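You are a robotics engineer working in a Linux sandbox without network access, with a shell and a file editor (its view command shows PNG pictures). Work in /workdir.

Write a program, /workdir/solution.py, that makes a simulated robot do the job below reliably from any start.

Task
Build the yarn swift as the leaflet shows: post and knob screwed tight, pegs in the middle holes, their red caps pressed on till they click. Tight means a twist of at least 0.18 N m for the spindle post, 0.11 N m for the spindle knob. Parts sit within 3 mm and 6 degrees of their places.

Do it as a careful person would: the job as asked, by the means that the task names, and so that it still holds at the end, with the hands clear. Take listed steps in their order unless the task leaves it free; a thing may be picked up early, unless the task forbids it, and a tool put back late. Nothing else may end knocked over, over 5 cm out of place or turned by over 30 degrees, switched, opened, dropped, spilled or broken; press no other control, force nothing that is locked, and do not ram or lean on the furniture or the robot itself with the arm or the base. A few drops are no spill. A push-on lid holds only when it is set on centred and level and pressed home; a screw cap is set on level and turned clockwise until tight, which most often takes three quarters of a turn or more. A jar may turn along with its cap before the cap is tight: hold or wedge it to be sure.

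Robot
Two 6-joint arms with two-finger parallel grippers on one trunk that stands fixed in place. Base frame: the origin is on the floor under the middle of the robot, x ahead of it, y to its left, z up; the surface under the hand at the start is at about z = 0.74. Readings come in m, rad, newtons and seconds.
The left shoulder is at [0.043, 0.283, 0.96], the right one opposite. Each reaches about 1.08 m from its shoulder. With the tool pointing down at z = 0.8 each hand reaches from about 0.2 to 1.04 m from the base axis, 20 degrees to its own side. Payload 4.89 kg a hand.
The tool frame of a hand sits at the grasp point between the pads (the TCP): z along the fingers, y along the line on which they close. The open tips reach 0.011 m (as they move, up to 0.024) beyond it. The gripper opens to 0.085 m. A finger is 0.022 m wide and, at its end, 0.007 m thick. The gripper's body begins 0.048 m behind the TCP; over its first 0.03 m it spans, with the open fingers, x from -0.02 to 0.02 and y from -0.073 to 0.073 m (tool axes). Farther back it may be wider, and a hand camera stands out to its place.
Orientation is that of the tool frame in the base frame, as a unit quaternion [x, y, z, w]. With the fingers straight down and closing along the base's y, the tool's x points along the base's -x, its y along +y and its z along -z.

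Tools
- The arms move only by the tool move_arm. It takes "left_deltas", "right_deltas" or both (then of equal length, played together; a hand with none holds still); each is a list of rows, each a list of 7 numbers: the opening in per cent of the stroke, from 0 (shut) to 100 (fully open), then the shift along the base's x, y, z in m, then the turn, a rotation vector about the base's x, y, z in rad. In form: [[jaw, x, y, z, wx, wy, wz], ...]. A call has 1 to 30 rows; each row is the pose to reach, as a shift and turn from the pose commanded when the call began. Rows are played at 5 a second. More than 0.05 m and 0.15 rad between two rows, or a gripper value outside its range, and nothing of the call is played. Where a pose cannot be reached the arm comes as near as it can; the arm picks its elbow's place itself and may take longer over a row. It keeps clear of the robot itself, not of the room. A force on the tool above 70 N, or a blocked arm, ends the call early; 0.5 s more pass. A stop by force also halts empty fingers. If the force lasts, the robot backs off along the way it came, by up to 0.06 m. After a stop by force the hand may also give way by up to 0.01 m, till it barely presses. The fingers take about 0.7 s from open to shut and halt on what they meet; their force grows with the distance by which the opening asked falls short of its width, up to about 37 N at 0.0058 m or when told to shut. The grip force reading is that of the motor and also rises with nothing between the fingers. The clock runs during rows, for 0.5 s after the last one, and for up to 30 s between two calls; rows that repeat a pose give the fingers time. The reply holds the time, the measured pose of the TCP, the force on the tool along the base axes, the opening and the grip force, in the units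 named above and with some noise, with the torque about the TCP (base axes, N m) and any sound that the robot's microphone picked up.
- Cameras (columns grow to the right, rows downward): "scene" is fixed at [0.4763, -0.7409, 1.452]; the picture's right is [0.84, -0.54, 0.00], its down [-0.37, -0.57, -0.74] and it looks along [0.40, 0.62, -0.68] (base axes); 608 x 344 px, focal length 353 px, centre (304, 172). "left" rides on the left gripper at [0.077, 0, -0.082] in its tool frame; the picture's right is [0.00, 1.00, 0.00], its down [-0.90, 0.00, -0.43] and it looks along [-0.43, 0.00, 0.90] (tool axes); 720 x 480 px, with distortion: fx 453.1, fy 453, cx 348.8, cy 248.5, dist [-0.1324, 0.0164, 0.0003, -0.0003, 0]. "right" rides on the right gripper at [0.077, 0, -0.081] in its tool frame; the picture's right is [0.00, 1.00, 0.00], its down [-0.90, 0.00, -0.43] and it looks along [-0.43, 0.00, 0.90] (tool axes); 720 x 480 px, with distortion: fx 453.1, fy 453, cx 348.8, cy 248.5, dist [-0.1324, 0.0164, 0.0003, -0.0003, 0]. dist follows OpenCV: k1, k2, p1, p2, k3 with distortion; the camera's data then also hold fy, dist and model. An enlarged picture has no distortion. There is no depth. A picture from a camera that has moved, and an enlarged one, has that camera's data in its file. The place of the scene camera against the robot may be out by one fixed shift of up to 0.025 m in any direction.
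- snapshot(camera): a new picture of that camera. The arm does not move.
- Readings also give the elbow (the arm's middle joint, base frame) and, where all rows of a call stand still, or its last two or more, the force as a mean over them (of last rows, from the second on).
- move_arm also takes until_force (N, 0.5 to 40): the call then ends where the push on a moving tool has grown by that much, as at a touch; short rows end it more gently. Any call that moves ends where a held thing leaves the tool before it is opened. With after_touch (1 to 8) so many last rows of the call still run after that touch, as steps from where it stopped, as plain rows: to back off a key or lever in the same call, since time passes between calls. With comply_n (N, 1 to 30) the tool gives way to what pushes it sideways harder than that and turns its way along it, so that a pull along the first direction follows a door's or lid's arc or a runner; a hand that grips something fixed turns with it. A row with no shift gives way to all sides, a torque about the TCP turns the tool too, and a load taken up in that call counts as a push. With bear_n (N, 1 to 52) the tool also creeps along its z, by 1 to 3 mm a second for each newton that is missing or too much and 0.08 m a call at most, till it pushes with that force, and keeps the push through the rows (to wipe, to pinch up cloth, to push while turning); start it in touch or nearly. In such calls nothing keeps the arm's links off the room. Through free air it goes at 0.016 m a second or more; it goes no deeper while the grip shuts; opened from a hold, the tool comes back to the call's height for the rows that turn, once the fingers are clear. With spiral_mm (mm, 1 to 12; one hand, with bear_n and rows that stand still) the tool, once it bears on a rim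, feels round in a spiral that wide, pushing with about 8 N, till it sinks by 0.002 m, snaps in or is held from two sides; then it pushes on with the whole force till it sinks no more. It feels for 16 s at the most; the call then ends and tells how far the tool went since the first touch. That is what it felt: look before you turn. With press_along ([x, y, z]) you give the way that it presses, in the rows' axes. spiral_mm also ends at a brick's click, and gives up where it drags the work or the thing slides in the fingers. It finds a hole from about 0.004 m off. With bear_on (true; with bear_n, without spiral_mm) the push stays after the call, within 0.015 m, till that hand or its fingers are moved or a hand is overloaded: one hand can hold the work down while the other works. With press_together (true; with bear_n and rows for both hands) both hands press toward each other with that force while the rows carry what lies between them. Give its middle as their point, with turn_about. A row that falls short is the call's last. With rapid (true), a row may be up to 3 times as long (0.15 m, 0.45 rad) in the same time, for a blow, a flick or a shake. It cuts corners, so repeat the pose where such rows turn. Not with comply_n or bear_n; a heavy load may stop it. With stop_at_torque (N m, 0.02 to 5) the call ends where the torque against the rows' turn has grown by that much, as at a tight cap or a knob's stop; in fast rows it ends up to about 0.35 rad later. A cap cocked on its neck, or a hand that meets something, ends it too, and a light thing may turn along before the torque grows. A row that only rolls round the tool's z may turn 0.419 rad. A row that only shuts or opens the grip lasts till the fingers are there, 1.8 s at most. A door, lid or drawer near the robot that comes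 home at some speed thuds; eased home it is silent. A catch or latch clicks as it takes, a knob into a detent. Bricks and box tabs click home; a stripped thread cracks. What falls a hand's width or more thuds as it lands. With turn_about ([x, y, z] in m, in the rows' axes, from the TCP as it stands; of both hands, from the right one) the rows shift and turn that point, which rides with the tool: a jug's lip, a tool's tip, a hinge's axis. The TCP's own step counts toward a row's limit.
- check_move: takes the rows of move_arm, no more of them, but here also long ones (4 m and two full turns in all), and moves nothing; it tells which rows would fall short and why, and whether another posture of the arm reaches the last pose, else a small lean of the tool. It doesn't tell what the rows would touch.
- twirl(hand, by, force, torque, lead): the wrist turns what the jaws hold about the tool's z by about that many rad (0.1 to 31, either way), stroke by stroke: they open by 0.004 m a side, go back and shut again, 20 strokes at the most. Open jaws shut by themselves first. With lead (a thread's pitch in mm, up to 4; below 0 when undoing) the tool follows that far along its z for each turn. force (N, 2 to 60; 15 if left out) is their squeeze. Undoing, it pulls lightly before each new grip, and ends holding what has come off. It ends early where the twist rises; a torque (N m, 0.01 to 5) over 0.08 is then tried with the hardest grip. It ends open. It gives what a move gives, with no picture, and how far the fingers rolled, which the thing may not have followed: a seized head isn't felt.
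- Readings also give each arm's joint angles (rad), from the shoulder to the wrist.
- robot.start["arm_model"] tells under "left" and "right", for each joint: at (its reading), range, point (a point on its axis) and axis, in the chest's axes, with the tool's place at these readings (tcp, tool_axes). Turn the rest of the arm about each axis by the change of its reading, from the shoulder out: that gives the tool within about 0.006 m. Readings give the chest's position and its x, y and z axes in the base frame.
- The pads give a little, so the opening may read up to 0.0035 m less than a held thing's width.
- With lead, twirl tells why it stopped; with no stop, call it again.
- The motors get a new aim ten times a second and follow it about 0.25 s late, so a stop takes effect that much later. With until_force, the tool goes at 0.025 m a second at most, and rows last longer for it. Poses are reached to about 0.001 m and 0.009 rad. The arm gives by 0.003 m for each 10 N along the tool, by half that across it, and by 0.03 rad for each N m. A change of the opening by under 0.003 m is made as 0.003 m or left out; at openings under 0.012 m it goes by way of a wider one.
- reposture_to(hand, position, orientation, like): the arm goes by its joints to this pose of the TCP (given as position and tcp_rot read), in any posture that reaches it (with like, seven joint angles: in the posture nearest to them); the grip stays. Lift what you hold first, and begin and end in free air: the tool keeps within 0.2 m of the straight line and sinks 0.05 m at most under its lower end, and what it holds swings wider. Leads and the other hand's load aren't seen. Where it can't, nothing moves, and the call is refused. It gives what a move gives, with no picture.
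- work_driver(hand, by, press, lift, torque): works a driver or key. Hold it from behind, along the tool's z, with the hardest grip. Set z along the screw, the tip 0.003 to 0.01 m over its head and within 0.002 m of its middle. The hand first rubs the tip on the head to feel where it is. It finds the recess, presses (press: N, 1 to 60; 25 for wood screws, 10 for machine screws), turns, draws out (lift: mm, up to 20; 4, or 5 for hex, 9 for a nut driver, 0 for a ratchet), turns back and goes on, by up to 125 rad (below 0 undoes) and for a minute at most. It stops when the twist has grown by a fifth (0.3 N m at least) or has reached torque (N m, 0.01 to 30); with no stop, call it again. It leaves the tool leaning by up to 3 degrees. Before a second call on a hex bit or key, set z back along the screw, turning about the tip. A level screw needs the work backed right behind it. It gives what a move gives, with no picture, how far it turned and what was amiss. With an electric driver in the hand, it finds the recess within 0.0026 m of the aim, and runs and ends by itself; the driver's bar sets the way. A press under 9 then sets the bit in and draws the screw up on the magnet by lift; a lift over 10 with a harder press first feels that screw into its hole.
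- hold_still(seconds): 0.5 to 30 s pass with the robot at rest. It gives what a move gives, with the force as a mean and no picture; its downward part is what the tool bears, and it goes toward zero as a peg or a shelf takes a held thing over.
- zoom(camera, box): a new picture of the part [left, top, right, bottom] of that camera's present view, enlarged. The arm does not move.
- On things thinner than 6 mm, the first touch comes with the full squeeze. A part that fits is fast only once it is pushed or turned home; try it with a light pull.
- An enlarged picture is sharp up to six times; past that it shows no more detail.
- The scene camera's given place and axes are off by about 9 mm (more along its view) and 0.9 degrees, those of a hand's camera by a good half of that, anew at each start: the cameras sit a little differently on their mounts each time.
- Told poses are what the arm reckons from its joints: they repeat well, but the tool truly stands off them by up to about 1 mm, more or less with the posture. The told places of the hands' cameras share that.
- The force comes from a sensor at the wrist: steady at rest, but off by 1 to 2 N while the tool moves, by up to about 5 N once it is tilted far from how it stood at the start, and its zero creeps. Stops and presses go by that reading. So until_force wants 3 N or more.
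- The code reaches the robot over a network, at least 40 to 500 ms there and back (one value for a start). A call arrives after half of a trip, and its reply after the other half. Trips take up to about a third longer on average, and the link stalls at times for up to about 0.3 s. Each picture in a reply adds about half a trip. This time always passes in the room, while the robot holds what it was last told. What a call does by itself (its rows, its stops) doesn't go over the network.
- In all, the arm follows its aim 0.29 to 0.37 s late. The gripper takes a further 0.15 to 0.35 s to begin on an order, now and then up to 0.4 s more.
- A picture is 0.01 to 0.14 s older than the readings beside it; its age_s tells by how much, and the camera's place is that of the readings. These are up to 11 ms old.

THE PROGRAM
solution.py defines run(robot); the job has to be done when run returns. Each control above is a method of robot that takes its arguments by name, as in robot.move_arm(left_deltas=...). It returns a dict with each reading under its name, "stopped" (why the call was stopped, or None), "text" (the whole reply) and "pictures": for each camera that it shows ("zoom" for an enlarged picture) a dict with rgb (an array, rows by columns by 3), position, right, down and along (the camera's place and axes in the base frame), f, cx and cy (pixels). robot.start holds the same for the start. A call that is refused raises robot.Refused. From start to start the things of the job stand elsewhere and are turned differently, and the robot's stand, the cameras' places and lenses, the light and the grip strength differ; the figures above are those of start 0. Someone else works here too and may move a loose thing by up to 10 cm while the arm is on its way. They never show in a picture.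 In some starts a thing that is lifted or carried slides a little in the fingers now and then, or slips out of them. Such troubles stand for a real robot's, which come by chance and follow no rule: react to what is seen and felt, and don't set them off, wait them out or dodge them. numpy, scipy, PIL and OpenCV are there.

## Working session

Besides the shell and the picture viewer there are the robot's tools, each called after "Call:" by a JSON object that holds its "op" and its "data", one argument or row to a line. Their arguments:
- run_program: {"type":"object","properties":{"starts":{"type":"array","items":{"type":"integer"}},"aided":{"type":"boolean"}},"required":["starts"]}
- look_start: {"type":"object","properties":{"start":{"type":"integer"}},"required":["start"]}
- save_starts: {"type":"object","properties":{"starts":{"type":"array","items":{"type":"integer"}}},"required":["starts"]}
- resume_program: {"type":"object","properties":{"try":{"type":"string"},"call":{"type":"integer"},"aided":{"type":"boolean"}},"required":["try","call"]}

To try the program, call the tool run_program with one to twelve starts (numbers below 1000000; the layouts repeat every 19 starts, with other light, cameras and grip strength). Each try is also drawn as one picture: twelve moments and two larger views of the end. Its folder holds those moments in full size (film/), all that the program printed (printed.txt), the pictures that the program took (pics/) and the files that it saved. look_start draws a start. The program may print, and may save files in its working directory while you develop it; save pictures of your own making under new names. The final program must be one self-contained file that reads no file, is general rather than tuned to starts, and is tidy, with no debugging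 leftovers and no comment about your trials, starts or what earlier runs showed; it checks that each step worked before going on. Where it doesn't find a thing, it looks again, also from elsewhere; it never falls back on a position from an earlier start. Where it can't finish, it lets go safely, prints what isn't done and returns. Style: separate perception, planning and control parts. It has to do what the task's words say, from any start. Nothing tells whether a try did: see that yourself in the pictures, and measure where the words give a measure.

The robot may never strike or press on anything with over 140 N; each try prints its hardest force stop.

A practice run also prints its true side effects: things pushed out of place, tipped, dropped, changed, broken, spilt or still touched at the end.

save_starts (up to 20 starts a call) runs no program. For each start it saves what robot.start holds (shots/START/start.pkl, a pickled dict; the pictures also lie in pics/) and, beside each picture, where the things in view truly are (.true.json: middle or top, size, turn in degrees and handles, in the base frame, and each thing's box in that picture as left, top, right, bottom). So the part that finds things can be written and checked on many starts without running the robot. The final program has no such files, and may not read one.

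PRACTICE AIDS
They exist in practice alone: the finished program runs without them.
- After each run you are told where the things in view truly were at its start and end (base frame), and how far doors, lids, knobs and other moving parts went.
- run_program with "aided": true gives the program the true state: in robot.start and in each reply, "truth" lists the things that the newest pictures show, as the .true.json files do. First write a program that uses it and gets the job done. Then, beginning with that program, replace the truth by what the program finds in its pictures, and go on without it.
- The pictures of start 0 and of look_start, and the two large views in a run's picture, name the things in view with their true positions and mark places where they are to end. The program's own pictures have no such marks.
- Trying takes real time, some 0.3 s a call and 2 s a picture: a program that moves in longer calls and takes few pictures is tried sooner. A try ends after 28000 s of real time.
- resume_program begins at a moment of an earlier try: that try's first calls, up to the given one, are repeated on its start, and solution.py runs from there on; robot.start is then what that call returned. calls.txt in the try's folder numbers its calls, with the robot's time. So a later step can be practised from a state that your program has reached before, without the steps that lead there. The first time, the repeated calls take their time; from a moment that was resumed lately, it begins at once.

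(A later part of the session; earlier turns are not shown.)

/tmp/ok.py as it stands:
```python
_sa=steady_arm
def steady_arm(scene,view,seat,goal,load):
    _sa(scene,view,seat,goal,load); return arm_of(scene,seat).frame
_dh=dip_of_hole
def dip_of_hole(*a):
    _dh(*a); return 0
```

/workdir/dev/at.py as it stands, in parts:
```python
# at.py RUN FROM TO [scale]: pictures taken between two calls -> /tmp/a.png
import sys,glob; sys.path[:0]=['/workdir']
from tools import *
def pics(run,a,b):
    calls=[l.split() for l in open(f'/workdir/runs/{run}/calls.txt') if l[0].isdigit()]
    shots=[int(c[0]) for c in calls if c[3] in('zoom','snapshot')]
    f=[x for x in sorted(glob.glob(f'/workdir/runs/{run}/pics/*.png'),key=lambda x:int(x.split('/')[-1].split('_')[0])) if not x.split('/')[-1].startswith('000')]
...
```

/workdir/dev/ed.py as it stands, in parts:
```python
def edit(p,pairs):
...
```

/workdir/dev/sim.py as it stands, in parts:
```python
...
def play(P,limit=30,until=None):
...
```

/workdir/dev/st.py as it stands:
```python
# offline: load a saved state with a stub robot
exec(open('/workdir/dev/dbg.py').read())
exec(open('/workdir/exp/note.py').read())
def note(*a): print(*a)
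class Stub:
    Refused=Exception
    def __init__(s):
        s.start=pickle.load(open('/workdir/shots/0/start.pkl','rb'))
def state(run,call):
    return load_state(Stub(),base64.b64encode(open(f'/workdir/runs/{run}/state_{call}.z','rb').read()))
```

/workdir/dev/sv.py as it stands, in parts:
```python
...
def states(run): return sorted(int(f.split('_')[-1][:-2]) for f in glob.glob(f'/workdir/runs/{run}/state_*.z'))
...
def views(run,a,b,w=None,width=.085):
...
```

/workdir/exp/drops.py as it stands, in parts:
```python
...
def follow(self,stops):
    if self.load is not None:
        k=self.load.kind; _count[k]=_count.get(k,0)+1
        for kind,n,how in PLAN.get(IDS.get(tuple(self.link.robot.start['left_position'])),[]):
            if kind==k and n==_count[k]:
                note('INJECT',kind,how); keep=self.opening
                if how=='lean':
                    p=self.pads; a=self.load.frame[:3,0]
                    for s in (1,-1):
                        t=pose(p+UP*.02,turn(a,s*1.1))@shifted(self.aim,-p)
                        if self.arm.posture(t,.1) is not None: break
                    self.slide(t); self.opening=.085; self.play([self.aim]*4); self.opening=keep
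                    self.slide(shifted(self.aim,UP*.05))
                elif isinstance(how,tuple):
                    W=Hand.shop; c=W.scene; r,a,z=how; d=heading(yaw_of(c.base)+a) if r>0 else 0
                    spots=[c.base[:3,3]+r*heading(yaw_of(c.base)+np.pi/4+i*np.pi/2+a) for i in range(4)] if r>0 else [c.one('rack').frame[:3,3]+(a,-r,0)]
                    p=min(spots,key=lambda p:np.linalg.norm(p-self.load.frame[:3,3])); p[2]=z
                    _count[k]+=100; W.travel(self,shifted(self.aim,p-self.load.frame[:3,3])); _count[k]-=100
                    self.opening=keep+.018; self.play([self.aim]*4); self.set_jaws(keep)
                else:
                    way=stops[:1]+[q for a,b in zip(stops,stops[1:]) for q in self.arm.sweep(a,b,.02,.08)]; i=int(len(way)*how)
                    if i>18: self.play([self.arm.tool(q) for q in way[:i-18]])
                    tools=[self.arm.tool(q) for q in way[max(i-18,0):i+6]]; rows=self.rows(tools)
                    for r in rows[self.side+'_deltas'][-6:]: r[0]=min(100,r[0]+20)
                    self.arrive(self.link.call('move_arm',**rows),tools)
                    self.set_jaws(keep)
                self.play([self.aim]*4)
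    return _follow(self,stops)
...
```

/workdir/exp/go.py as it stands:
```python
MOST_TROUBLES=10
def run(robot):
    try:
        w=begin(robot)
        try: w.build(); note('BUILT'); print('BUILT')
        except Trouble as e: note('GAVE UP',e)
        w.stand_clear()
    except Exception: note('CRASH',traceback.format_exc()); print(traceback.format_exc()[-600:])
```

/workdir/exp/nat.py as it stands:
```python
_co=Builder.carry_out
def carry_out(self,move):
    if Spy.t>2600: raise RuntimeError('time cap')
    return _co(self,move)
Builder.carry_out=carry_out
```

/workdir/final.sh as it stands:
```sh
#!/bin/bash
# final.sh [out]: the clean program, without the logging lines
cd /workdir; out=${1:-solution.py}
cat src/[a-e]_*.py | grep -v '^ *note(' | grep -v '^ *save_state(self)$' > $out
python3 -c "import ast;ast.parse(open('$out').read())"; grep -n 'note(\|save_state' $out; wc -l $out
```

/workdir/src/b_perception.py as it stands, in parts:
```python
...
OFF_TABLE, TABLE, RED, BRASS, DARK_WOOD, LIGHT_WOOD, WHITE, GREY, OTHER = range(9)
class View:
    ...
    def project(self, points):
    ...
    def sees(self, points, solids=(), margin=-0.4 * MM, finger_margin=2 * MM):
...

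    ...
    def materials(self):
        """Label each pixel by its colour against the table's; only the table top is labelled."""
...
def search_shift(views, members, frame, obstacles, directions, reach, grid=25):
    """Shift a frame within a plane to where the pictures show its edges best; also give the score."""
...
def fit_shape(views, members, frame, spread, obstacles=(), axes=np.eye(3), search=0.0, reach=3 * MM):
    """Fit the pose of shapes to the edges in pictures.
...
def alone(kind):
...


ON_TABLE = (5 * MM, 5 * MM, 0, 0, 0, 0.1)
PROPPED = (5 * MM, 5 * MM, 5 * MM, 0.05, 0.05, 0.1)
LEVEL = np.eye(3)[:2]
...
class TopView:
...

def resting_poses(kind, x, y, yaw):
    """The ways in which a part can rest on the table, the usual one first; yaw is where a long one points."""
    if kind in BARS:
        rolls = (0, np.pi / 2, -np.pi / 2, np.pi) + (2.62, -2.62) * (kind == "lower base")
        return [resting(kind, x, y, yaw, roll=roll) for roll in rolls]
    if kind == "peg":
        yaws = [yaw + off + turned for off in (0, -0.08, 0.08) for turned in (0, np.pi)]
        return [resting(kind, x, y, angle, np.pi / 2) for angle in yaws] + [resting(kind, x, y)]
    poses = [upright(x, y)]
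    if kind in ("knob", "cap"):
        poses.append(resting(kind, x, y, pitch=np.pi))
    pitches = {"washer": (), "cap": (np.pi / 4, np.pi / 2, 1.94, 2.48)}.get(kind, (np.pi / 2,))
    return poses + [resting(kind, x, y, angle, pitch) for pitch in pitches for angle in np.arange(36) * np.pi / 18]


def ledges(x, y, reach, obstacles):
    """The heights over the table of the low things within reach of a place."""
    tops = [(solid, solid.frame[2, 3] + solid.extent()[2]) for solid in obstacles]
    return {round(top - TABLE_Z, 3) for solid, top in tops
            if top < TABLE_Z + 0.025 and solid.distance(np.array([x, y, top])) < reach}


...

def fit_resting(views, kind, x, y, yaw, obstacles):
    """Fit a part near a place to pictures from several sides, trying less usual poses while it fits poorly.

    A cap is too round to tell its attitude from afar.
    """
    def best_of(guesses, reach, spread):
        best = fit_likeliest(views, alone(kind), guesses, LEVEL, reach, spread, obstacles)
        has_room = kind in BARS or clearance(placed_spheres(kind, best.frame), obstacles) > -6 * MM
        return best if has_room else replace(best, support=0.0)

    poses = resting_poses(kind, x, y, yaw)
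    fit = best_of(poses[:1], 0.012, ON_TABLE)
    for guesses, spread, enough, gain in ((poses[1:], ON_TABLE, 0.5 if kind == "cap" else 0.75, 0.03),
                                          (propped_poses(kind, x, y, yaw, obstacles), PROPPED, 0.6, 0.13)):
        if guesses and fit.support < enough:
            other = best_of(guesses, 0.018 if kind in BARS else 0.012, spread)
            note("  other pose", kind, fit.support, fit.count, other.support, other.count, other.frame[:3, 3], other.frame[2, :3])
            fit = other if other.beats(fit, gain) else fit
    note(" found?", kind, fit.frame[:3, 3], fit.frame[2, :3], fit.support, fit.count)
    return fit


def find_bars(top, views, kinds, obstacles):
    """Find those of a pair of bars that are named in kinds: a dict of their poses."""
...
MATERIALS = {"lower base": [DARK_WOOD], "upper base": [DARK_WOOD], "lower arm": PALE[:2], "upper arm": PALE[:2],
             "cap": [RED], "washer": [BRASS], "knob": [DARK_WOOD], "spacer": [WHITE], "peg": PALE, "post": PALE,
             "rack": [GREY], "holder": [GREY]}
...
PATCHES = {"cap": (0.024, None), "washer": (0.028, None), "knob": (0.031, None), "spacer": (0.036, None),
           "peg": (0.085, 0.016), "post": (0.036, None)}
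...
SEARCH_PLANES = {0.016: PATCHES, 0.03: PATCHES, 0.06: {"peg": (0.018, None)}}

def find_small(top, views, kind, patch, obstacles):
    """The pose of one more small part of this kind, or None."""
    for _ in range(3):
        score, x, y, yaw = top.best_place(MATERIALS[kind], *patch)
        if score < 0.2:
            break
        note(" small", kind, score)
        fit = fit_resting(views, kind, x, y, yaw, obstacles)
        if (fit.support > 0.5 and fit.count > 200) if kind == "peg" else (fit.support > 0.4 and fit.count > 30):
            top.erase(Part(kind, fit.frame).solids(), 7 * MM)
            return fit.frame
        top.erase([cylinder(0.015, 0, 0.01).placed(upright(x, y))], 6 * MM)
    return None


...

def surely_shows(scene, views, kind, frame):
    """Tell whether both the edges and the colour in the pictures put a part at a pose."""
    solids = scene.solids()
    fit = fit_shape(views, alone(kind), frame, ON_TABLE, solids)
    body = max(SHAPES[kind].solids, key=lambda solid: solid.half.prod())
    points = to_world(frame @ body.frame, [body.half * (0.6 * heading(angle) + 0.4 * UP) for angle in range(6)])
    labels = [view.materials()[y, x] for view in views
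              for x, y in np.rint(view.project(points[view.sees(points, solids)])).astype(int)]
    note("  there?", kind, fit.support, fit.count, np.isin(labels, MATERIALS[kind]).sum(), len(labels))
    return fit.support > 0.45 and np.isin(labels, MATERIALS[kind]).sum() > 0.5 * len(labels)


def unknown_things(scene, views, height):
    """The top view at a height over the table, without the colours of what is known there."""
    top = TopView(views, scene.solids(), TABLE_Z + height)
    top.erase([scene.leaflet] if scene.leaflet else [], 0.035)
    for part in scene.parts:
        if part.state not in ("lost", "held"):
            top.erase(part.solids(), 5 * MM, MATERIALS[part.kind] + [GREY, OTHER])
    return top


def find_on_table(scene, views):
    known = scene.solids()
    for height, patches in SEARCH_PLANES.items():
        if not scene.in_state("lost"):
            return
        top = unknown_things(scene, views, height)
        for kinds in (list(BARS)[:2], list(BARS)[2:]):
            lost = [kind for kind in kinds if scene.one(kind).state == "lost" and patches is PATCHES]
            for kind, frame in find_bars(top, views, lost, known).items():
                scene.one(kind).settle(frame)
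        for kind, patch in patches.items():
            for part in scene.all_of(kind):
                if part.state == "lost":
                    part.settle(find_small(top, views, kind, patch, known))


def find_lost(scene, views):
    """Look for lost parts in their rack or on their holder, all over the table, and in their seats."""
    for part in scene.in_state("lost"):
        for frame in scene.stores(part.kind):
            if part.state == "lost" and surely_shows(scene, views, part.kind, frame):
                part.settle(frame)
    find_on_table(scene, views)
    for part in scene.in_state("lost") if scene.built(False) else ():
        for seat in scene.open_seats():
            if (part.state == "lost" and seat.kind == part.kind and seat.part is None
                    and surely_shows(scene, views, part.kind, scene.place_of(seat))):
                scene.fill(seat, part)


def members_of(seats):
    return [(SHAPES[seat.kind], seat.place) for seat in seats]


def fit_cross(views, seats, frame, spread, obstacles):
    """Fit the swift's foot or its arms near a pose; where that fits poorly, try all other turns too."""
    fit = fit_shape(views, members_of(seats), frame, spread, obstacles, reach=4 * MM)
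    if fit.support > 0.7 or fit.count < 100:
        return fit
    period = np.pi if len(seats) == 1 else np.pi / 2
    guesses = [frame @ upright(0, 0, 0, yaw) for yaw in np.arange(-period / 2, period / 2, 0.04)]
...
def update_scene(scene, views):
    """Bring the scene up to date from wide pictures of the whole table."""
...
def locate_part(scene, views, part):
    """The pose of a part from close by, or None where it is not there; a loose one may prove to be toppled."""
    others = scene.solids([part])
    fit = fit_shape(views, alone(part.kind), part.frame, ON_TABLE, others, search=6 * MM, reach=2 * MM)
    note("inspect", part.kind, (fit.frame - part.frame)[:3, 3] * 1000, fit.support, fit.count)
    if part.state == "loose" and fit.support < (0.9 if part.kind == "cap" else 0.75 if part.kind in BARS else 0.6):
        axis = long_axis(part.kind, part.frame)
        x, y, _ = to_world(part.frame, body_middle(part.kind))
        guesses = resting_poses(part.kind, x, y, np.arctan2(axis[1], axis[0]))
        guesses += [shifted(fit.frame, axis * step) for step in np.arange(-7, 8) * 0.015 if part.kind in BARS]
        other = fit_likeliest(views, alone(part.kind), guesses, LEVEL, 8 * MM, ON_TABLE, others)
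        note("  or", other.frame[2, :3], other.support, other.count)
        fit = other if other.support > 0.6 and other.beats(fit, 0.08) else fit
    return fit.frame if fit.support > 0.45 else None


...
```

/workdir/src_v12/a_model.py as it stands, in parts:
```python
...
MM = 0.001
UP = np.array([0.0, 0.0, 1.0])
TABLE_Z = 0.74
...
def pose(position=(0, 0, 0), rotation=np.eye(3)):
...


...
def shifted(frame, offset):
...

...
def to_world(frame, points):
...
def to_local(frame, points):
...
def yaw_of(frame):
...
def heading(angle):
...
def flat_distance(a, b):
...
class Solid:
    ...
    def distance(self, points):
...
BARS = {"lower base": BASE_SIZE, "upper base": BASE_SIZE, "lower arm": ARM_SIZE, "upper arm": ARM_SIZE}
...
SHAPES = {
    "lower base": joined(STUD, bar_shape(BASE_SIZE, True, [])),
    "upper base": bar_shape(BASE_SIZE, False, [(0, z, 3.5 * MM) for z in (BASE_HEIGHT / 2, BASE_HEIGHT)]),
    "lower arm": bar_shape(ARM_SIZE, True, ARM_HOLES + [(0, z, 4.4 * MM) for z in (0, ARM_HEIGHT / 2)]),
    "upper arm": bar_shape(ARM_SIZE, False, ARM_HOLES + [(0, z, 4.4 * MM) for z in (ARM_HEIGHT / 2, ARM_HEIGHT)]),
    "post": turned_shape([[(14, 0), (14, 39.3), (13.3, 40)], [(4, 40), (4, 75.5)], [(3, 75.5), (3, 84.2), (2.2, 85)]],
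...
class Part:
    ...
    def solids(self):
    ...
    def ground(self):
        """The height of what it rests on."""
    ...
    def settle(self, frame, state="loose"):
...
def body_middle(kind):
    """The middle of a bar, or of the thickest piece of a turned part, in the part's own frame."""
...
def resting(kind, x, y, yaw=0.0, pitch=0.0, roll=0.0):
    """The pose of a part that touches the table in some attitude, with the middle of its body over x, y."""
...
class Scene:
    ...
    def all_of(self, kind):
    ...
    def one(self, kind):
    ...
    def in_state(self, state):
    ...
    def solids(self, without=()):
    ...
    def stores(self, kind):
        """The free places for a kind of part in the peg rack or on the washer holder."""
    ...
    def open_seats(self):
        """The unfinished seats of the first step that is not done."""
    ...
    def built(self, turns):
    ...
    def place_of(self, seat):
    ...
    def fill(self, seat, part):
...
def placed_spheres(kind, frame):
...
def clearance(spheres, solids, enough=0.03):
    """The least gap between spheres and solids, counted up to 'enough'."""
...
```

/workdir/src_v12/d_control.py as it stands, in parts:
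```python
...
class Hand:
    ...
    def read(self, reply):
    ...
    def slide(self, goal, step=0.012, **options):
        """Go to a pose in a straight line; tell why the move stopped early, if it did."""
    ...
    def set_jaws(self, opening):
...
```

```bash
cd /workdir && cat > /tmp/t.py <<'E'
exec(open('/workdir/dev/sv.py').read())
def job(a):
    run,c0,c1=a
    global note
    note=lambda *a:None; kind='peg'
    w=state(run,c1); vs=[v for v in views(run,c0+1,c1,w) if v.lens.any()]; sc=w.scene; known=sc.solids()
    arms=[s.part for s in sc.built(True) if s.kind in BARS]
    t=time.time(); G=[]
    for arm in arms:
        for r in np.arange(-.16,.17,.02):
            x,y,z=to_world(arm.frame,(r,0,ARM_HEIGHT))
            for yaw in np.arange(0,2*np.pi,np.pi/18):
                G.append(shifted(resting(kind,x,y,yaw_of(arm.frame)+yaw,np.pi/2),UP*(z-TABLE_Z)))
    G=[g for g in G if clearance(placed_spheres(kind,g),known)>-6*MM]
    vs=vs[:8]
    S=sorted((search_shift(vs,alone(kind),g,known,LEVEL,.014,13) for g in G),key=lambda p:-p[1])
    for g,s in S[:6]:
        for sp in (ON_TABLE,PROPPED):
            f=fit_shape(vs,alone(kind),g,sp,known,reach=4*MM)
            print(run,len(G),round(s,3),to_local(sc.rotor,to_world(f.frame,body_middle(kind))).round(3),(f.frame[:3,2]@sc.rotor[:3,:3]).round(2),round(f.support,2),f.count,'%.0fs'%(time.time()-t),flush=True)
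from multiprocessing import Pool
with Pool(2) as Q: Q.map(job,[('058_start7',587,630),('058_start12',316,358)],1)
E
python3 /tmp/t.py | sort -s -k1,1
```

```text
058_start12 1136 0.152 [ 0.06 -0.01  0.1 ] [1. 0. 0.] 0.22 504 30s
058_start12 1136 0.152 [ 0.06 -0.01  0.09] [ 1.   -0.   -0.02] 0.48 353 30s
058_start12 1136 0.152 [ 0.06 -0.01  0.1 ] [0.93 0.37 0.  ] 0.31 491 30s
058_start12 1136 0.152 [ 0.06 -0.01  0.1 ] [ 0.93  0.36 -0.01] 0.3 491 30s
058_start12 1136 0.151 [ 0.05 -0.01  0.1 ] [-1.   -0.02  0.  ] 0.26 501 30s
058_start12 1136 0.151 [ 0.05 -0.01  0.09] [-1.   -0.01 -0.04] 0.58 303 30s
058_start12 1136 0.15 [ 0.06 -0.01  0.1 ] [-1.   -0.01  0.  ] 0.21 497 31s
058_start12 1136 0.15 [ 0.06 -0.01  0.09] [-1.   -0.01 -0.01] 0.49 341 31s
058_start12 1136 0.148 [ 0.13 -0.01  0.1 ] [-1.    0.01  0.  ] 0.32 525 31s
058_start12 1136 0.148 [ 0.13 -0.01  0.09] [-1.   -0.01 -0.02] 0.44 372 31s
058_start12 1136 0.147 [ 0.13 -0.01  0.1 ] [-1.    0.01  0.  ] 0.31 525 31s
058_start12 1136 0.147 [ 0.13 -0.01  0.09] [-1.   -0.01 -0.02] 0.44 374 31s
058_start7 970 0.181 [-0.02  0.05  0.1 ] [-0.13 -0.99  0.  ] 0.38 354 26s
058_start7 970 0.181 [-0.02  0.05  0.1 ] [-0.13 -0.99  0.  ] 0.44 356 26s
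058_start7 970 0.17 [-0.01  0.06  0.1 ] [0.16 0.99 0.  ] 0.37 316 26s
058_start7 970 0.17 [-0.01  0.06  0.1 ] [ 0.17  0.99 -0.02] 0.4 311 26s
058_start7 970 0.157 [-0.01  0.1   0.1 ] [0.15 0.99 0.  ] 0.26 242 27s
058_start7 970 0.157 [-0.01  0.1   0.1 ] [ 0.19  0.98 -0.01] 0.35 236 27s
058_start7 970 0.156 [-0.01  0.15  0.1 ] [ 0. -1.  0.] 0.38 248 27s
058_start7 970 0.156 [-0.01  0.15  0.1 ] [-0.   -1.    0.02] 0.47 244 27s
058_start7 970 0.154 [-0.07 -0.01  0.1 ] [ 1.   -0.02  0.  ] 0.23 470 27s
058_start7 970 0.154 [-0.07 -0.01  0.1 ] [1.   0.   0.02] 0.25 457 27s
058_start7 970 0.153 [0.01 0.05 0.1 ] [ 0.03 -1.    0.  ] 0.31 291 27s
058_start7 970 0.153 [0.01 0.05 0.1 ] [ 0.01 -1.   -0.01] 0.44 292 28s
```

```bash
cd /workdir && python3 - <<'E'
exec(open('/workdir/dev/ed.py').read())
edit('src/b_perception.py',[
(('def resting_poses(','def ledges('),'''def resting_poses(kind, x, y, yaw, ground=TABLE_Z):
    """The ways in which a part can rest on level ground, the usual one first; yaw is where a long one points."""
    if kind in BARS:
        rolls = (0, np.pi / 2, -np.pi / 2, np.pi) + (2.62, -2.62) * (kind == "lower base")
        attitudes = [(yaw, 0, roll) for roll in rolls]
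    elif kind == "peg":
        attitudes = [(yaw + off + turned, np.pi / 2) for off in (0, -0.08, 0.08) for turned in (0, np.pi)] + [(0, 0)]
    else:
        pitches = {"washer": (), "cap": (np.pi / 4, np.pi / 2, 1.94, 2.48)}.get(kind, (np.pi / 2,))
        attitudes = [(0, 0), (0, np.pi)] if kind in ("knob", "cap") else [(0, 0)]
        attitudes += [(angle, pitch) for pitch in pitches for angle in np.arange(36) * np.pi / 18]
    return [shifted(resting(kind, x, y, *angles), UP * (ground - TABLE_Z)) for angles in attitudes]


'''),
('def fit_resting(views, kind, x, y, yaw, obstacles):','def fit_resting(views, kind, x, y, yaw, obstacles, ground=TABLE_Z):'),
('''    poses = resting_poses(kind, x, y, yaw)
    fit = best_of(''','''    poses = resting_poses(kind, x, y, yaw, ground)
    fit = best_of('''),
('''def find_small(top, views, kind, patch, obstacles):
    """The pose of one more small part of this kind, or None."""
''','''def find_small(top, views, kind, patch, obstacles, least_support):
    """The pose of one more small part of this kind, or None; a peg needs more proof, as bars can pass for one."""
'''),
('''        if (fit.support > 0.5 and fit.count > 200) if kind == "peg" else (fit.support > 0.4 and fit.count > 30):
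''','''        if fit.support > least_support + 0.1 * (kind == "peg") and fit.count > (200 if kind == "peg" else 30):
'''),
(('def surely_shows(','def unknown_things('),'''def colour_share(views, kind, frame, obstacles):
    """How much of a part at a pose has its colour in the pictures."""
    body = max(SHAPES[kind].solids, key=lambda solid: solid.half.prod())
    points = to_world(frame @ body.frame, [body.half * (0.6 * heading(angle) + 0.4 * UP) for angle in range(6)])
    labels = [view.materials()[y, x] for view in views
              for x, y in np.rint(view.project(points[view.sees(points, obstacles)])).astype(int)]
    return np.isin(labels, MATERIALS[kind]).sum() / max(len(labels), 1)


def surely_shows(scene, views, kind, frame):
    """Tell whether both the colour and the edges in the pictures put a part at a pose."""
    solids = scene.solids()
    return (colour_share(views, kind, frame, solids) > 0.5
            and fit_shape(views, alone(kind), frame, ON_TABLE, solids).support > 0.45)


'''),
(('def find_on_table(','def members_of('),'''def find_on_table(scene, views):
    """Look for lost parts at several heights over the table; a poor fit counts only where no good one is found."""
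    for least_support, (height, patches) in itertools.product((0.55, 0.4), SEARCH_PLANES.items()):
        if not scene.in_state("lost"):
            return
        top, known = unknown_things(scene, views, height), scene.solids()
        for kinds in (list(BARS)[:2], list(BARS)[2:]):
            lost = [kind for kind in kinds if scene.one(kind).state == "lost" and patches is PATCHES]
            for kind, frame in find_bars(top, views, lost, known).items():
                scene.one(kind).settle(frame)
        for kind, patch in patches.items():
            for part in scene.all_of(kind):
                if part.state == "lost":
                    part.settle(find_small(top, views, kind, patch, known, least_support))


def find_on_arms(scene, views, kind):
    """The pose of a part that has come to rest on the swift's arms and stands out by its colour, or None."""
    solids, arms = scene.solids(), [seat.part for seat in scene.built(True) if seat.kind in BARS]
    spots = [arm.frame @ pose((along, across, ARM_HEIGHT)) for arm in arms if LIGHT_WOOD not in MATERIALS[kind]
             for along in np.arange(-0.195, 0.2, 0.01) for across in (-8 * MM, 0, 8 * MM)]
    free = [spot for spot in spots if clearance(placed_spheres(kind, spot), solids) > -3 * MM]
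    if not free:
        return None
    x, y, z = max(free, key=lambda spot: colour_share(views, kind, spot, solids))[:3, 3]
    frame = fit_resting(views, kind, x, y, 0.0, solids, z).frame
    return frame if surely_shows(scene, views, kind, frame) else None


def find_lost(scene, views):
    """Look for lost parts in their rack or on their holder, all over the table, in their seats and on the arms."""
    for part in scene.in_state("lost"):
        for frame in scene.stores(part.kind):
            if part.state == "lost" and surely_shows(scene, views, part.kind, frame):
                part.settle(frame)
    find_on_table(scene, views)
    for part in scene.in_state("lost") if scene.built(False) else ():
        for seat in scene.open_seats():
            if (part.state == "lost" and seat.kind == part.kind and seat.part is None
                    and surely_shows(scene, views, part.kind, scene.place_of(seat))):
                scene.fill(seat, part)
        if part.state == "lost":
            part.settle(find_on_arms(scene, views, part.kind))


'''),
('guesses = resting_poses(part.kind, x, y, np.arctan2(axis[1], axis[0]))','guesses = resting_poses(part.kind, x, y, np.arctan2(axis[1], axis[0]), part.ground())'),
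])
E
cat > dev/refind.py <<'E'
# replay every survey that followed a lost part: refind.py RUN...   (prints what the present sources find, and what the run had)
exec(open('/workdir/dev/sim.py').read().split("def job(spec)")[0])
def cases(run):
    L=[l.split() for l in open(f'/workdir/runs/{run}/log.txt')]; S=states(run); out=[]
    for a,b in zip(S,S[1:]):
        if any(len(w)>2 and w[1]=='survey' and a<int(w[0])<=b for w in L) and any(len(w)>2 and w[1]=='TROUBLE' and int(w[0])==a and ('left the' in ' '.join(w) or 'fell' in w or 'not where' in ' '.join(w)) for w in L): out.append((run,a,b))
    return out
def job(c):
    global note
    run,a,b=c; note=lambda *a:None; t=time.time()
    w=state(run,a); old=state(run,b).scene; sc=w.scene
    if sc.in_state('held'): return
    vs=[v for v in views(run,a+1,b,w) if v.lens.any()]; lost=sc.in_state('lost')
    update_scene(sc,vs[:8])
    if sc.in_state('lost') and len(vs)>8: update_scene(sc,vs)
    d=lambda p:p.state if p.state!='loose' else f'{to_world(p.frame,body_middle(p.kind)).round(3)} up{p.frame[2,2]:.2f}'
    txt=[]
    for p,q in zip(sc.parts,old.parts):
        same=p.state==q.state and (p.state!='loose' or (np.linalg.norm((p.frame-q.frame)[:3,3])<.003 and abs(p.frame[2,2]-q.frame[2,2])<.1))
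        if not same: txt.append(f'DIFF {p.kind}: now {d(p)} was {d(q)}')
        elif p in lost: txt.append(f'same {p.kind} {p.state}')
    if any('DIFF' in x for x in txt): txt.append('=> '+' | '.join(play(w.planner)[1]))
    print(run,a,b,len(vs),f'{time.time()-t:.0f}s',*txt,flush=True)
if __name__=='__main__':
    from multiprocessing import Pool
    np.set_printoptions(precision=3)
    with Pool(2) as Q: Q.map(job,sum(map(cases,sys.argv[1:]),[]),1)
E
timeout 570 python3 dev/refind.py 058_start{0,1,2,5,7,8,10,11,12,13,17,18}
```

```text
058_start0 400 420 8 9s same knob loose
058_start0 173 192 8 10s same post loose
058_start0 639 659 8 9s same cap loose
058_start1 121 141 8 12s same post loose
058_start1 253 274 8 11s same washer loose
058_start1 304 325 8 11s same spacer loose
058_start1 792 812 8 13s same cap loose
058_start2 85 105 8 8s same lower base loose
058_start2 160 180 8 8s same post loose
058_start2 358 379 8 9s same washer loose
058_start1 554 575 8 49s same peg loose
058_start2 790 811 8 12s same cap loose
058_start5 229 250 8 8s same spacer loose
058_start5 345 366 8 10s same knob loose
058_start2 820 862 18 52s DIFF cap: now [ 0.697 -0.128  0.843] up1.00 was lost => 
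058_start5 506 526 8 38s same peg loose
058_start7 66 86 8 13s same upper base loose
058_start7 95 116 8 8s same cap loose
058_start7 148 168 8 9s same lower base loose
058_start8 136 156 8 12s same post loose
058_start8 309 328 8 16s same lower arm loose
058_start8 679 700 8 12s same cap loose
058_start10 235 256 8 7s same washer loose
058_start10 349 370 8 20s same upper arm loose
058_start10 602 624 8 10s same peg loose
058_start11 128 148 8 8s same post loose
058_start11 342 362 8 11s same knob loose
058_start11 647 668 8 10s same cap loose
058_start12 316 358 18 92s DIFF washer: now [0.785 0.066 0.834] up1.00 was lost => knob by 0.2>0.1
058_start7 587 630 18 211s same peg lost
058_start13 272 293 8 10s same cap loose
058_start17 128 148 8 11s same post loose
058_start17 253 274 8 11s same washer loose
058_start17 762 781 8 13s same cap loose
058_start18 245 264 8 8s same spacer loose
058_start18 320 338 8 12s same lower arm loose
058_start18 414 434 8 12s same knob loose
058_start13 242 263 8 92s DIFF spacer: now [0.784 0.012 0.77 ] up1.00 was [0.79  0.022 0.758] up0.00 => cap by 0.6>0.6
058_start18 696 716 8 13s same cap loose
```

```bash
cd /workdir; grep -h -B9 -A1 'could not be gripped' runs/058_start0/log.txt runs/058_start18/log.txt | cut -c1-150; grep -h -A14 'post could not be gripped' runs/058_start0/log.txt | grep -i 'post'| cut -c1-150;  grep -h 'spacer' runs/058_start18/log.txt | cut -c1-150
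```

```text
124 swift False [0.43 1.02 0.  ] -0.008 0.786 220
125 seat upper base [ 0.05 -0.09  0.  ] 0.824 170
128  lowered [-0.02  0.29  8.49] [-1.   0.1 -1.1] [-0.08 -0.2   0.  ]
129  SPIRAL [ 1.27  4.15 -2.08] [-1.6 -0.3  4.2] [-0.18 -0.38  0.08]
133 inspect upper base [0.24 0.39 0.  ] 0.965 170
133 STATE 300
133 PICK post by left 0.0 0.422 [0.66 0.33 0.75] [-0.17  0.76  1.58 -0.28  0.54  1.06]
137 inspect post [ 0.5  -0.15  0.  ] 0.945 255
139  down None [ 0.35  0.21 -0.41]
141 TROUBLE the post could not be gripped
141 STATE 319
--
264   check cap [-0.91 -0.14  0.  ] 0.825 97
264   check cap [-0.52 -0.92  0.  ] 0.778 126
264  small spacer 0.859
264  found? spacer [0.88 0.17 0.74] [0. 0. 1.] 0.845 348
264 survey lost []
264 STATE 586
264 PICK spacer seat left 0.0 0.673 [0.88 0.17 0.74] [-0.14  1.11  0.83  0.    0.    0.12]
268 inspect spacer [-0.02  0.81  0.  ] 1.0 103
270  down None [ 0.06 -0.39 -0.04]
272 TROUBLE the spacer could not be gripped
272 STATE 614
141 TROUBLE the post could not be gripped
161   check post [0. 0. 0.] 0.0 310
52  small spacer 0.866
52  found? spacer [0.89 0.52 0.74] [0. 0. 1.] 0.93 230
236 PICK spacer seat left 0.0 0.991 [0.89 0.52 0.74] [0.28 1.05 0.96 0.   0.   0.02]
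239 inspect spacer [-0.66  0.78  0.  ] 1.0 103
244 in hand spacer [ 0.51 -0.31  0.    0.   -0.   -0.01] 1.0 68
245 TROUBLE the spacer left the left hand
264  small spacer 0.859
264  found? spacer [0.88 0.17 0.74] [0. 0. 1.] 0.845 348
264 PICK spacer seat left 0.0 0.673 [0.88 0.17 0.74] [-0.14  1.11  0.83  0.    0.    0.12]
268 inspect spacer [-0.02  0.81  0.  ] 1.0 103
272 TROUBLE the spacer could not be gripped
291   check spacer [0. 0. 0.] 0.0 350
291  small spacer 0.887
291  found? spacer [0.92 0.14 0.74] [0. 0. 1.] 0.883 273
291 PICK spacer seat left 0.3 0.974 [0.92 0.14 0.74] [-0.16  1.18  0.73  0.15 -0.01  0.1 ]
295 inspect spacer [0.15 0.83 0.  ] 1.0 103
300 in hand spacer [ 0.49 -0.27  0.    0.    0.   -0.05] 0.985 68
302 in hand spacer [ 0.02 -0.04 -0.   -0.    0.   -0.23] 0.985 68
304 seat spacer [-0.65  0.47  0.  ] 0.943 123
310 inspect spacer [-0.11  0.43  0.  ] 0.879 91
338   check spacer [-0.48 -0.07  0.  ] 0.866 291
```

```bash
cd /workdir && cat > /tmp/t.py <<'E'
exec(open('/workdir/dev/sv.py').read())
for f in sorted(glob.glob('/workdir/runs/0[345]*/log.txt')):
    run=f.split('/')[-2]; L=[l.replace('[',' ').replace(']',' ').split() for l in open(f)]; inj=False; k=None
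    for w in L:
        if len(w)<2: continue
        if w[1]=='PICK': src=w[-9:-6]; inj=False
        if w[1]=='INJECT': inj=True
        if w[1]=='TROUBLE' and 'left' in w and w[3] in('cap','knob','washer','spacer','peg','post'):
            k=w[3]; c=int(w[0]); S=states(run); nx=[s for s in S if s>c]
            if not nx or c not in S: continue
            a=state(run,c).scene; b=state(run,nx[0]).scene
            for p,q in zip(a.parts,b.parts):
                if p.state=='lost' and p.kind==k:
                    print(run,k,'inj' if inj else 'NAT',src[:2],q.state if q.state!='loose' else (q.frame[:2,3].round(2),round(q.frame[2,2],1),'leaf',round(float(b.leaflet.distance(to_world(q.frame,body_middle(k)))),3),'moved',round(flat_distance(q.frame,p.frame),2)))
E
python3 /tmp/t.py | sed 's/np.float64//;s/array//' | sort -k2,3 -s; cat dev/topple.py
```

```text
047_start14 cap NAT ['1.04', '-0.22'] (([ 1.06, -0.3 ]), (1.0), 'leaf', 0.142, 'moved', 0.07)
054_start7 cap NAT ['1.04', '-0.21'] (([ 1.02, -0.18]), (1.0), 'leaf', 0.087, 'moved', 0.03)
055_start26 cap NAT ['0.63', '-0.16'] (([ 0.73, -0.09]), (1.0), 'leaf', 0.331, 'moved', 0.12)
055_start26 cap NAT ['1.04', '-0.2'] (([ 0.9 , -0.39]), (1.0), 'leaf', 0.311, 'moved', 0.0)
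058_start1 cap NAT ['0.96', '-0.1'] (([ 1.07, -0.14]), (1.0), 'leaf', 0.026, 'moved', 0.17)
058_start2 cap NAT ['0.71', '-0.24'] (([ 0.72, -0.25]), (1.0), 'leaf', 0.349, 'moved', 0.01)
048_start0 cap inj ['0.79', '-0.26'] (([ 0.75, -0.23]), (1.0), 'leaf', 0.342, 'moved', 0.05)
054_start0 cap inj ['0.69', '0.06'] (([0.75, 0.04]), (1.0), 'leaf', 0.306, 'moved', 0.07)
058_start0 cap inj ['0.69', '0.06'] (([0.66, 0.  ]), (1.0), 'leaf', 0.388, 'moved', 0.04)
058_start13 cap inj ['0.69', '0.03'] (([0.63, 0.11]), (1.0), 'leaf', 0.438, 'moved', 0.05)
058_start18 cap inj ['0.69', '0.06'] (([0.7 , 0.09]), (1.0), 'leaf', 0.406, 'moved', 0.14)
058_start2 cap inj ['0.72', '-0.25'] lost
058_start7 cap inj ['0.64', '-0.16'] (([ 0.65, -0.07]), (1.0), 'leaf', 0.402, 'moved', 0.14)
058_start8 cap inj ['0.87', '-0.27'] (([ 0.86, -0.29]), (1.0), 'leaf', 0.228, 'moved', 0.11)
048_start4 knob inj ['0.66', '-0.'] (([ 0.71, -0.04]), (1.0), 'leaf', 0.316, 'moved', 0.09)
049_start4 knob inj ['0.66', '-0.'] (([ 0.72, -0.06]), (1.0), 'leaf', 0.308, 'moved', 0.0)
049_start6 knob inj ['0.92', '0.09'] (([ 0.86, -0.09]), (1.0), 'leaf', 0.246, 'moved', 0.18)
058_start0 knob inj ['0.99', '0.03'] (([0.75, 0.23]), (1.0), 'leaf', 0.276, 'moved', 0.08)
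058_start11 knob inj ['0.69', '0.19'] (([0.84, 0.15]), (0.0), 'leaf', 0.3, 'moved', 0.19)
058_start18 knob inj ['1.06', '0.22'] (([1.02, 0.18]), (1.0), 'leaf', 0.119, 'moved', 0.15)
058_start5 knob inj ['0.7', '0.34'] (([ 0.91, -0.14]), (1.0), 'leaf', 0.156, 'moved', 0.16)
048_start2 peg inj ['0.81', '-0.34'] (([0.82, 0.01]), (0.0), 'leaf', 0.246, 'moved', 0.14)
049_start2 peg inj ['0.81', '-0.34'] lost
049_start7 peg inj ['0.85', '-0.29'] lost
054_start2 peg inj ['0.81', '-0.34'] (([ 0.76, -0.23]), (0.0), 'leaf', 0.281, 'moved', 0.14)
054_start7 peg inj ['0.86', '-0.29'] (([ 0.86, -0.29]), (1.0), 'leaf', 0.288, 'moved', 0.07)
058_start1 peg inj ['0.75', '-0.34'] (([ 0.79, -0.26]), (0.0), 'leaf', 0.306, 'moved', 0.11)
058_start10 peg inj ['0.9', '-0.34'] (([ 0.85, -0.01]), (0.0), 'leaf', 0.185, 'moved', 0.04)
058_start5 peg inj ['0.75', '-0.34'] (([ 0.74, -0.29]), (1.0), 'leaf', 0.297, 'moved', 0.08)
058_start7 peg inj ['0.81', '-0.29'] lost
048_start7 post NAT ['0.69', '0.3'] (([0.69, 0.31]), (1.0), 'leaf', 0.322, 'moved', 0.01)
050_start15 post NAT ['0.69', '0.21'] (([0.73, 0.13]), (0.0), 'leaf', 0.378, 'moved', 0.05)
050_start15 post NAT ['0.73', '0.13'] (([0.78, 0.13]), (0.0), 'leaf', 0.333, 'moved', 0.05)
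055_start21 post NAT ['0.69', '0.24'] (([0.69, 0.24]), (1.0), 'leaf', 0.371, 'moved', 0.01)
055_start26 post NAT ['0.69', '0.33'] (([0.69, 0.33]), (1.0), 'leaf', 0.32, 'moved', 0.0)
055_start29 post NAT ['0.69', '0.27'] (([0.69, 0.27]), (1.0), 'leaf', 0.319, 'moved', 0.0)
055_start29 post NAT ['0.69', '0.27'] (([0.77, 0.09]), (1.0), 'leaf', 0.243, 'moved', 0.06)
058_start1 post NAT ['0.83', '0.17'] (([0.84, 0.18]), (0.0), 'leaf', 0.208, 'moved', 0.01)
048_start11 post inj ['0.78', '0.33'] (([0.83, 0.09]), (0.0), 'leaf', 0.296, 'moved', 0.09)
058_start0 post inj ['0.66', '0.19'] (([0.68, 0.18]), (0.0), 'leaf', 0.365, 'moved', 0.01)
058_start11 post inj ['0.77', '0.33'] (([0.78, 0.31]), (1.0), 'leaf', 0.416, 'moved', 0.02)
058_start17 post inj ['0.73', '0.14'] (([0.79, 0.12]), (0.0), 'leaf', 0.36, 'moved', 0.04)
058_start2 post inj ['0.68', '0.24'] (([0.7 , 0.25]), (1.0), 'leaf', 0.359, 'moved', 0.02)
058_start8 post inj ['0.72', '0.26'] (([0.72, 0.25]), (0.0), 'leaf', 0.366, 'moved', 0.04)
049_start1 spacer NAT ['0.92', '0.02'] (([0.92, 0.02]), (1.0), 'leaf', 0.139, 'moved', 0.0)
055_start27 spacer NAT ['0.65', '0.14'] (([0.69, 0.1 ]), (1.0), 'leaf', 0.387, 'moved', 0.04)
058_start18 spacer NAT ['0.89', '0.52'] (([0.88, 0.17]), (1.0), 'leaf', 0.241, 'moved', 0.01)
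048_start13 spacer inj ['0.72', '0.18'] (([0.72, 0.12]), (1.0), 'leaf', 0.359, 'moved', 0.19)
049_start9 spacer inj ['0.65', '0.27'] (([0.7 , 0.01]), (1.0), 'leaf', 0.392, 'moved', 0.05)
054_start11 spacer inj ['0.65', '0.11'] lost
058_start1 spacer inj ['0.92', '0.02'] (([ 0.82, -0.06]), (1.0), 'leaf', 0.238, 'moved', 0.09)
058_start13 spacer inj ['0.76', '0.13'] (([0.79, 0.02]), (0.0), 'leaf', 0.298, 'moved', 0.12)
058_start5 spacer inj ['0.87', '0.18'] (([ 0.92, -0.11]), (1.0), 'leaf', 0.145, 'moved', 0.17)
047_start18 washer NAT ['0.86', '0.31'] (([0.9 , 0.33]), (1.0), 'leaf', 0.22, 'moved', 0.05)
049_start8 washer inj ['0.86', '0.26'] lost
054_start8 washer inj ['0.8', '0.26'] (([ 0.78, -0.02]), (1.0), 'leaf', 0.313, 'moved', 0.0)
058_start1 washer inj ['0.8', '0.26'] (([ 0.79, -0.03]), (1.0), 'leaf', 0.267, 'moved', 0.09)
058_start10 washer inj ['0.8', '0.26'] (([0.81, 0.03]), (1.0), 'leaf', 0.208, 'moved', 0.09)
058_start12 washer inj ['0.86', '0.36'] lost
058_start17 washer inj ['0.85', '0.31'] (([0.87, 0.04]), (1.0), 'leaf', 0.271, 'moved', 0.11)
058_start2 washer inj ['0.86', '0.26'] (([ 0.95, -0.09]), (1.0), 'leaf', 0.115, 'moved', 0.19)
# planning-only: a part lies toppled somewhere when its turn comes.  topple.py N KIND:PITCH:ROLL ...   (N may be a list a,b,c)
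exec(open('/workdir/dev/plan.py').read().split("def work")[0])
exec('def play'+open('/workdir/dev/sim.py').read().split('def play')[1].split('def job')[0])
def setup(kind,pitch,roll,n):
    rng=np.random.default_rng(n+len(kind)*1000); i=int(rng.integers(19)); s=scene_of(i); P=Planner(s,[Arm('left'),Arm('right')])
    s.site=s.base=s.rotor=P.choose_site(); target=[x for x in s.seats if x.kind==kind][-1]
    for seat in s.seats[:s.seats.index(target)]:
        s.fill(seat,next(p for p in s.all_of(seat.kind) if p.state=='loose')); seat.fast=True
    for p in s.in_state('loose'):
        if any(clearance(placed_spheres(p.kind,p.frame),q.solids())<.02 for q in s.in_state('built')): p.state='lost'
    part=next(p for p in s.all_of(kind) if p.state!='built'); o=part.frame[:2,3].copy(); part.state='loose'
    for _ in range(6000):
        xy=o+(s.base[:2,3]-o)*rng.uniform()*(n<100)+rng.normal(size=2)*(.045 if n<200 else .12); f=resting(kind,*xy,rng.uniform(0,6.3),pitch,roll); sp=placed_spheres(kind,f)
        g=clearance(sp,s.solids([part]))
        if g>.0005 and (n%3 and n//100!=1 or g<.003) and sp[:,0].min()>s.table_edge and sp[:,0].max()<1.1: break
    part.frame=f; return P,part,i
def work(a):
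    P,part,i=setup(*a); s=P.scene; f=part.frame; t=time.time(); ok,out=play(P,9,part)
    print(*a,'L',i,f[:2,3].round(2),f'{time.time()-t:.0f}s',' | '.join(out),flush=True)
    return ok,draw(s.parts,s.leaflet,s.table_edge,f'{a[0]} {a[3]}')
if __name__=='__main__' and 'topple' in sys.argv[0]:
    from multiprocessing import Pool
    N=[int(x) for x in sys.argv[1].split(',') if x] if ',' in sys.argv[1] else range(int(sys.argv[1]))
    jobs=[(k,float(p),float(r),n) for spec in sys.argv[2:] for k,p,r in [spec.split(':')] for n in N]
    with Pool(2) as Q: r=Q.map(work,jobs,1)
    bad=[im for ok,im in r if not ok]; print(len(bad),'bad of',len(r))
    if bad: montage(bad[:12],min(3,len(bad)),'/tmp/a.png')
```

```bash
cd /workdir && ./final.sh /tmp/f.py && python3 dev/lint.py /tmp/f.py; timeout 560 python3 dev/topple.py 0,1,2,3,4,5,200,201,202,203,204,205 cap:1.57:0 cap:2.4:0 cap:3.14:0 washer:0:0 2>&1 | cut -c1-170
```

```text
2912 /tmp/f.py
undefined set()
attrs never read set()
[(40, 'fit_shape'), (35, 'calibrate'), (27, 'visible_edges'), (25, 'carry_out'), (25, 'build'), (24, 'toppled_grasps'), (24, 'route'), (22, 'ways_to_take_over')]
cap 1.57 0.0 1 L 6 [ 0.64 -0.14] 7s cap by 0.5>0.5 | cap by 0.6>1.0 | seat
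cap 1.57 0.0 0 L 14 [ 0.71 -0.18] 8s TOW(knob [-0.03  0.03]) | cap by 1.0>0.6 | seat
cap 1.57 0.0 2 L 8 [ 0.84 -0.06] 7s cap by 0.0>0.0 | cap by 0.7>0.9 | seat
cap 1.57 0.0 3 L 18 [ 0.72 -0.14] 17s TOW(knob [-0.04  0.02]) 9s | cap by 0.9>0.9 | TOW(knob [ 0.04 -0.02]) | cap by 0.6>1.0 | seat
cap 1.57 0.0 5 L 10 [ 0.68 -0.28] 4s cap by 0.6>1.0 | seat
cap 1.57 0.0 200 L 13 [ 0.89 -0.05] 7s cap by 0.0>0.0 | cap by 0.6>1.0 | seat
cap 1.57 0.0 4 L 6 [ 0.66 -0.14] 23s TOW(knob [0.03 0.03]) 9s | cap by 0.0>0.0 | TOW(knob [-0.03 -0.03]) | cap by 0.0>0.0 | cap by 0.6>1.0 | seat
cap 1.57 0.0 201 L 18 [ 0.64 -0.06] 7s cap by 1.0>0.8 | cap by 0.8>0.8 | seat
cap 1.57 0.0 202 L 16 [ 0.78 -0.43] 7s cap by 0.8>0.6 | cap by 0.7>0.9 | seat
cap 1.57 0.0 203 L 16 [ 0.72 -0.26] 8s cap by 0.6>0.5 | cap by 0.7>0.9 | seat
cap 1.57 0.0 205 L 8 [ 0.88 -0.07] 6s cap by 0.0>0.0 | cap by 0.7>0.9 | seat
cap 1.57 0.0 204 L 9 [0.61 0.03] 16s spin | cap by 1.0>0.8 | spin | cap by 0.6>1.0 | seat
cap 2.4 0.0 1 L 6 [ 0.64 -0.14] 11s cap by 0.6>1.4 | cap by 0.6>1.0 | seat
cap 2.4 0.0 0 L 14 [ 0.72 -0.17] 23s TOW(knob [-0.03  0.03]) 12s | cap by 0.9>0.1 | TOW(knob [ 0.03 -0.03]) | cap by 0.6>1.0 | seat
cap 2.4 0.0 2 L 8 [ 0.83 -0.06] 10s cap by 0.0>0.8 | cap by 0.6>1.0 | seat
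cap 2.4 0.0 3 L 18 [ 0.73 -0.14] 21s TOW(knob [-0.04  0.02]) 12s | cap by 0.9>0.1 | TOW(knob [ 0.04 -0.02]) | cap by 0.6>1.0 | seat
cap 2.4 0.0 4 L 6 [ 0.67 -0.16] 24s TOW(knob [0.03 0.03]) 13s | cap by 1.0>0.2 | TOW(knob [-0.03 -0.03]) | cap by 0.8>0.8 | seat
cap 2.4 0.0 5 L 10 [ 0.69 -0.28] 7s cap by 0.6>0.2 | cap by 0.6>1.0 | seat
cap 2.4 0.0 200 L 13 [ 0.89 -0.05] 8s cap by 0.3>0.6 | cap by 0.6>1.0 | seat
cap 2.4 0.0 201 L 18 [ 0.64 -0.06] 7s cap by 1.0>0.1 | cap by 0.6>1.0 | seat
cap 2.4 0.0 203 L 16 [ 0.73 -0.25] 7s cap by 0.6>0.6 | cap by 0.6>1.0 | seat
cap 2.4 0.0 202 L 16 [ 0.78 -0.43] 10s cap by 0.8>1.1 | cap by 0.7>0.9 | seat
cap 2.4 0.0 205 L 8 [ 0.88 -0.07] 9s cap by 0.3>0.6 | cap by 0.6>1.0 | seat
cap 2.4 0.0 204 L 9 [0.76 0.07] 20s TOW(knob [-0.02 -0.04]) 11s | cap by 0.8>0.2 | TOW(knob [0.02 0.04]) | cap by 0.6>1.0 | seat
cap 3.14 0.0 1 L 6 [ 0.6  -0.16] 7s cap by 1.0>0.6 | cap by 0.6>1.0 | seat
cap 3.14 0.0 0 L 14 [ 0.72 -0.18] 20s TOW(knob [-0.03  0.03]) 10s | cap by 0.3>1.3 | TOW(knob [ 0.03 -0.03]) | cap by 0.6>1.0 | seat
cap 3.14 0.0 2 L 8 [ 0.83 -0.06] 14s cap by 0.3>1.3 11s | cap by 0.6>1.0 | seat
cap 3.14 0.0 3 L 18 [ 0.67 -0.11] 19s TOW(knob [ 0.03 -0.03]) 9s | cap by 1.0>0.6 | TOW(knob [-0.03  0.03]) | cap by 0.0>0.0 | cap by 0.6>1.0 | seat
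cap 3.14 0.0 5 L 10 [ 0.69 -0.28] 6s cap by 0.6>1.0 | cap by 0.6>1.0 | seat
cap 3.14 0.0 4 L 6 [ 0.67 -0.15] 21s TOW(knob [0.03 0.03]) 11s | cap by 1.0>0.6 | TOW(knob [-0.03 -0.03]) | cap by 0.8>0.8 | seat
cap 3.14 0.0 200 L 13 [ 0.89 -0.06] 9s cap by 0.5>1.0 | cap by 0.6>1.0 | seat
cap 3.14 0.0 202 L 16 [ 0.79 -0.42] 6s cap by 0.8>0.8 | cap by 0.7>0.9 | seat
cap 3.14 0.0 201 L 18 [ 0.81 -0.02] 23s TOW(knob [-0.04 -0.02]) 11s | cap by 0.8>0.8 8s | TOW(knob [0.04 0.02]) | cap by 0.6>1.0 | seat
cap 3.14 0.0 203 L 16 [ 0.73 -0.25] 17s cap by 0.8>0.8 13s | cap by 0.6>1.0 | seat
cap 3.14 0.0 205 L 8 [ 0.87 -0.08] 9s cap by 0.5>1.0 | cap by 0.6>1.0 | seat
washer 0.0 0.0 0 L 14 [0.75 0.26] 1s seat
washer 0.0 0.0 1 L 18 [0.79 0.21] 2s seat
washer 0.0 0.0 2 L 11 [0.83 0.14] 2s seat
washer 0.0 0.0 3 L 6 [0.78 0.22] 1s seat
washer 0.0 0.0 4 L 17 [0.93 0.27] 1s seat
washer 0.0 0.0 5 L 3 [0.77 0.2 ] 2s seat
washer 0.0 0.0 200 L 17 [0.98 0.13] 0s seat
cap 3.14 0.0 204 L 9 [ 0.66 -0.09] 21s TOW(knob [ 0.02 -0.04]) 11s | cap by 0.8>0.8 | TOW(knob [-0.02  0.04]) | cap by 0.0>0.0 | cap by 0.6>1.0 | seat
washer 0.0 0.0 201 L 13 [0.83 0.22] 1s seat
washer 0.0 0.0 203 L 13 [0.93 0.23] 2s seat
washer 0.0 0.0 204 L 5 [0.86 0.23] 1s seat
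washer 0.0 0.0 205 L 15 [0.71 0.28] 2s seat
washer 0.0 0.0 202 L 15 [0.83 0.07] 15s spin | washer by 0.0>0.0 | knob by 0.0>0.0 | seat
0 bad of 48
```

```bash
cd /workdir && python3 - <<'E'
exec(open('/workdir/dev/ed.py').read())
edit('exp/drops.py',[("self.opening=keep+.018; self.play([self.aim]*4); self.set_jaws(keep)","self.opening=keep+.018; self.play([self.aim]*4); self.slide(shifted(self.aim,UP*.06)); self.set_jaws(keep)"),
("heading(yaw_of(c.base)+np.pi/4+i*np.pi/2+a) for i in range(4)] if r>0","heading(yaw_of(c.rotor)+np.pi/4+i*np.pi/2+a) for i in range(4)] if r>0")])
E
cat > exp/p59.py <<'E'
FORCE={}
A=-np.pi/4
PLAN={0:[('washer',2,(.1,A,.846)),('cap',2,(.07,A,.843))],
1:[],
2:[('washer',1,.75),('cap',3,.6)],
3:[('washer',1,.5),('knob',1,(.12,A,.840))],
4:[('washer',2,(.165,A,.846)),('knob',1,(.07,A,.840))],
6:[('spacer',1,.55),('cap',1,(.185,A,.843))],
9:[('washer',1,.4),('cap',3,.5),('cap',6,.3)],
12:[('washer',2,.9),('peg',3,.85)],
13:[('spacer',1,.55),('cap',3,.5)],
14:[('post',2,.9),('peg',2,.4),('cap',2,.4)],
15:[('washer',2,.5),('knob',1,.6),('cap',4,.5)],
16:[('lower arm',1,.4),('upper arm',1,.9),('peg',4,.55)]}
E
./build.sh exp/note.py exp/drops.py exp/force.py exp/p59.py exp/nat.py exp/go.py; rm -rf src_v13; cp -r src src_v13; python3 dev/fake.py 055_start19 547 /tmp/ok.py 2>&1 | tail -1
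```

```text
done cap built
```

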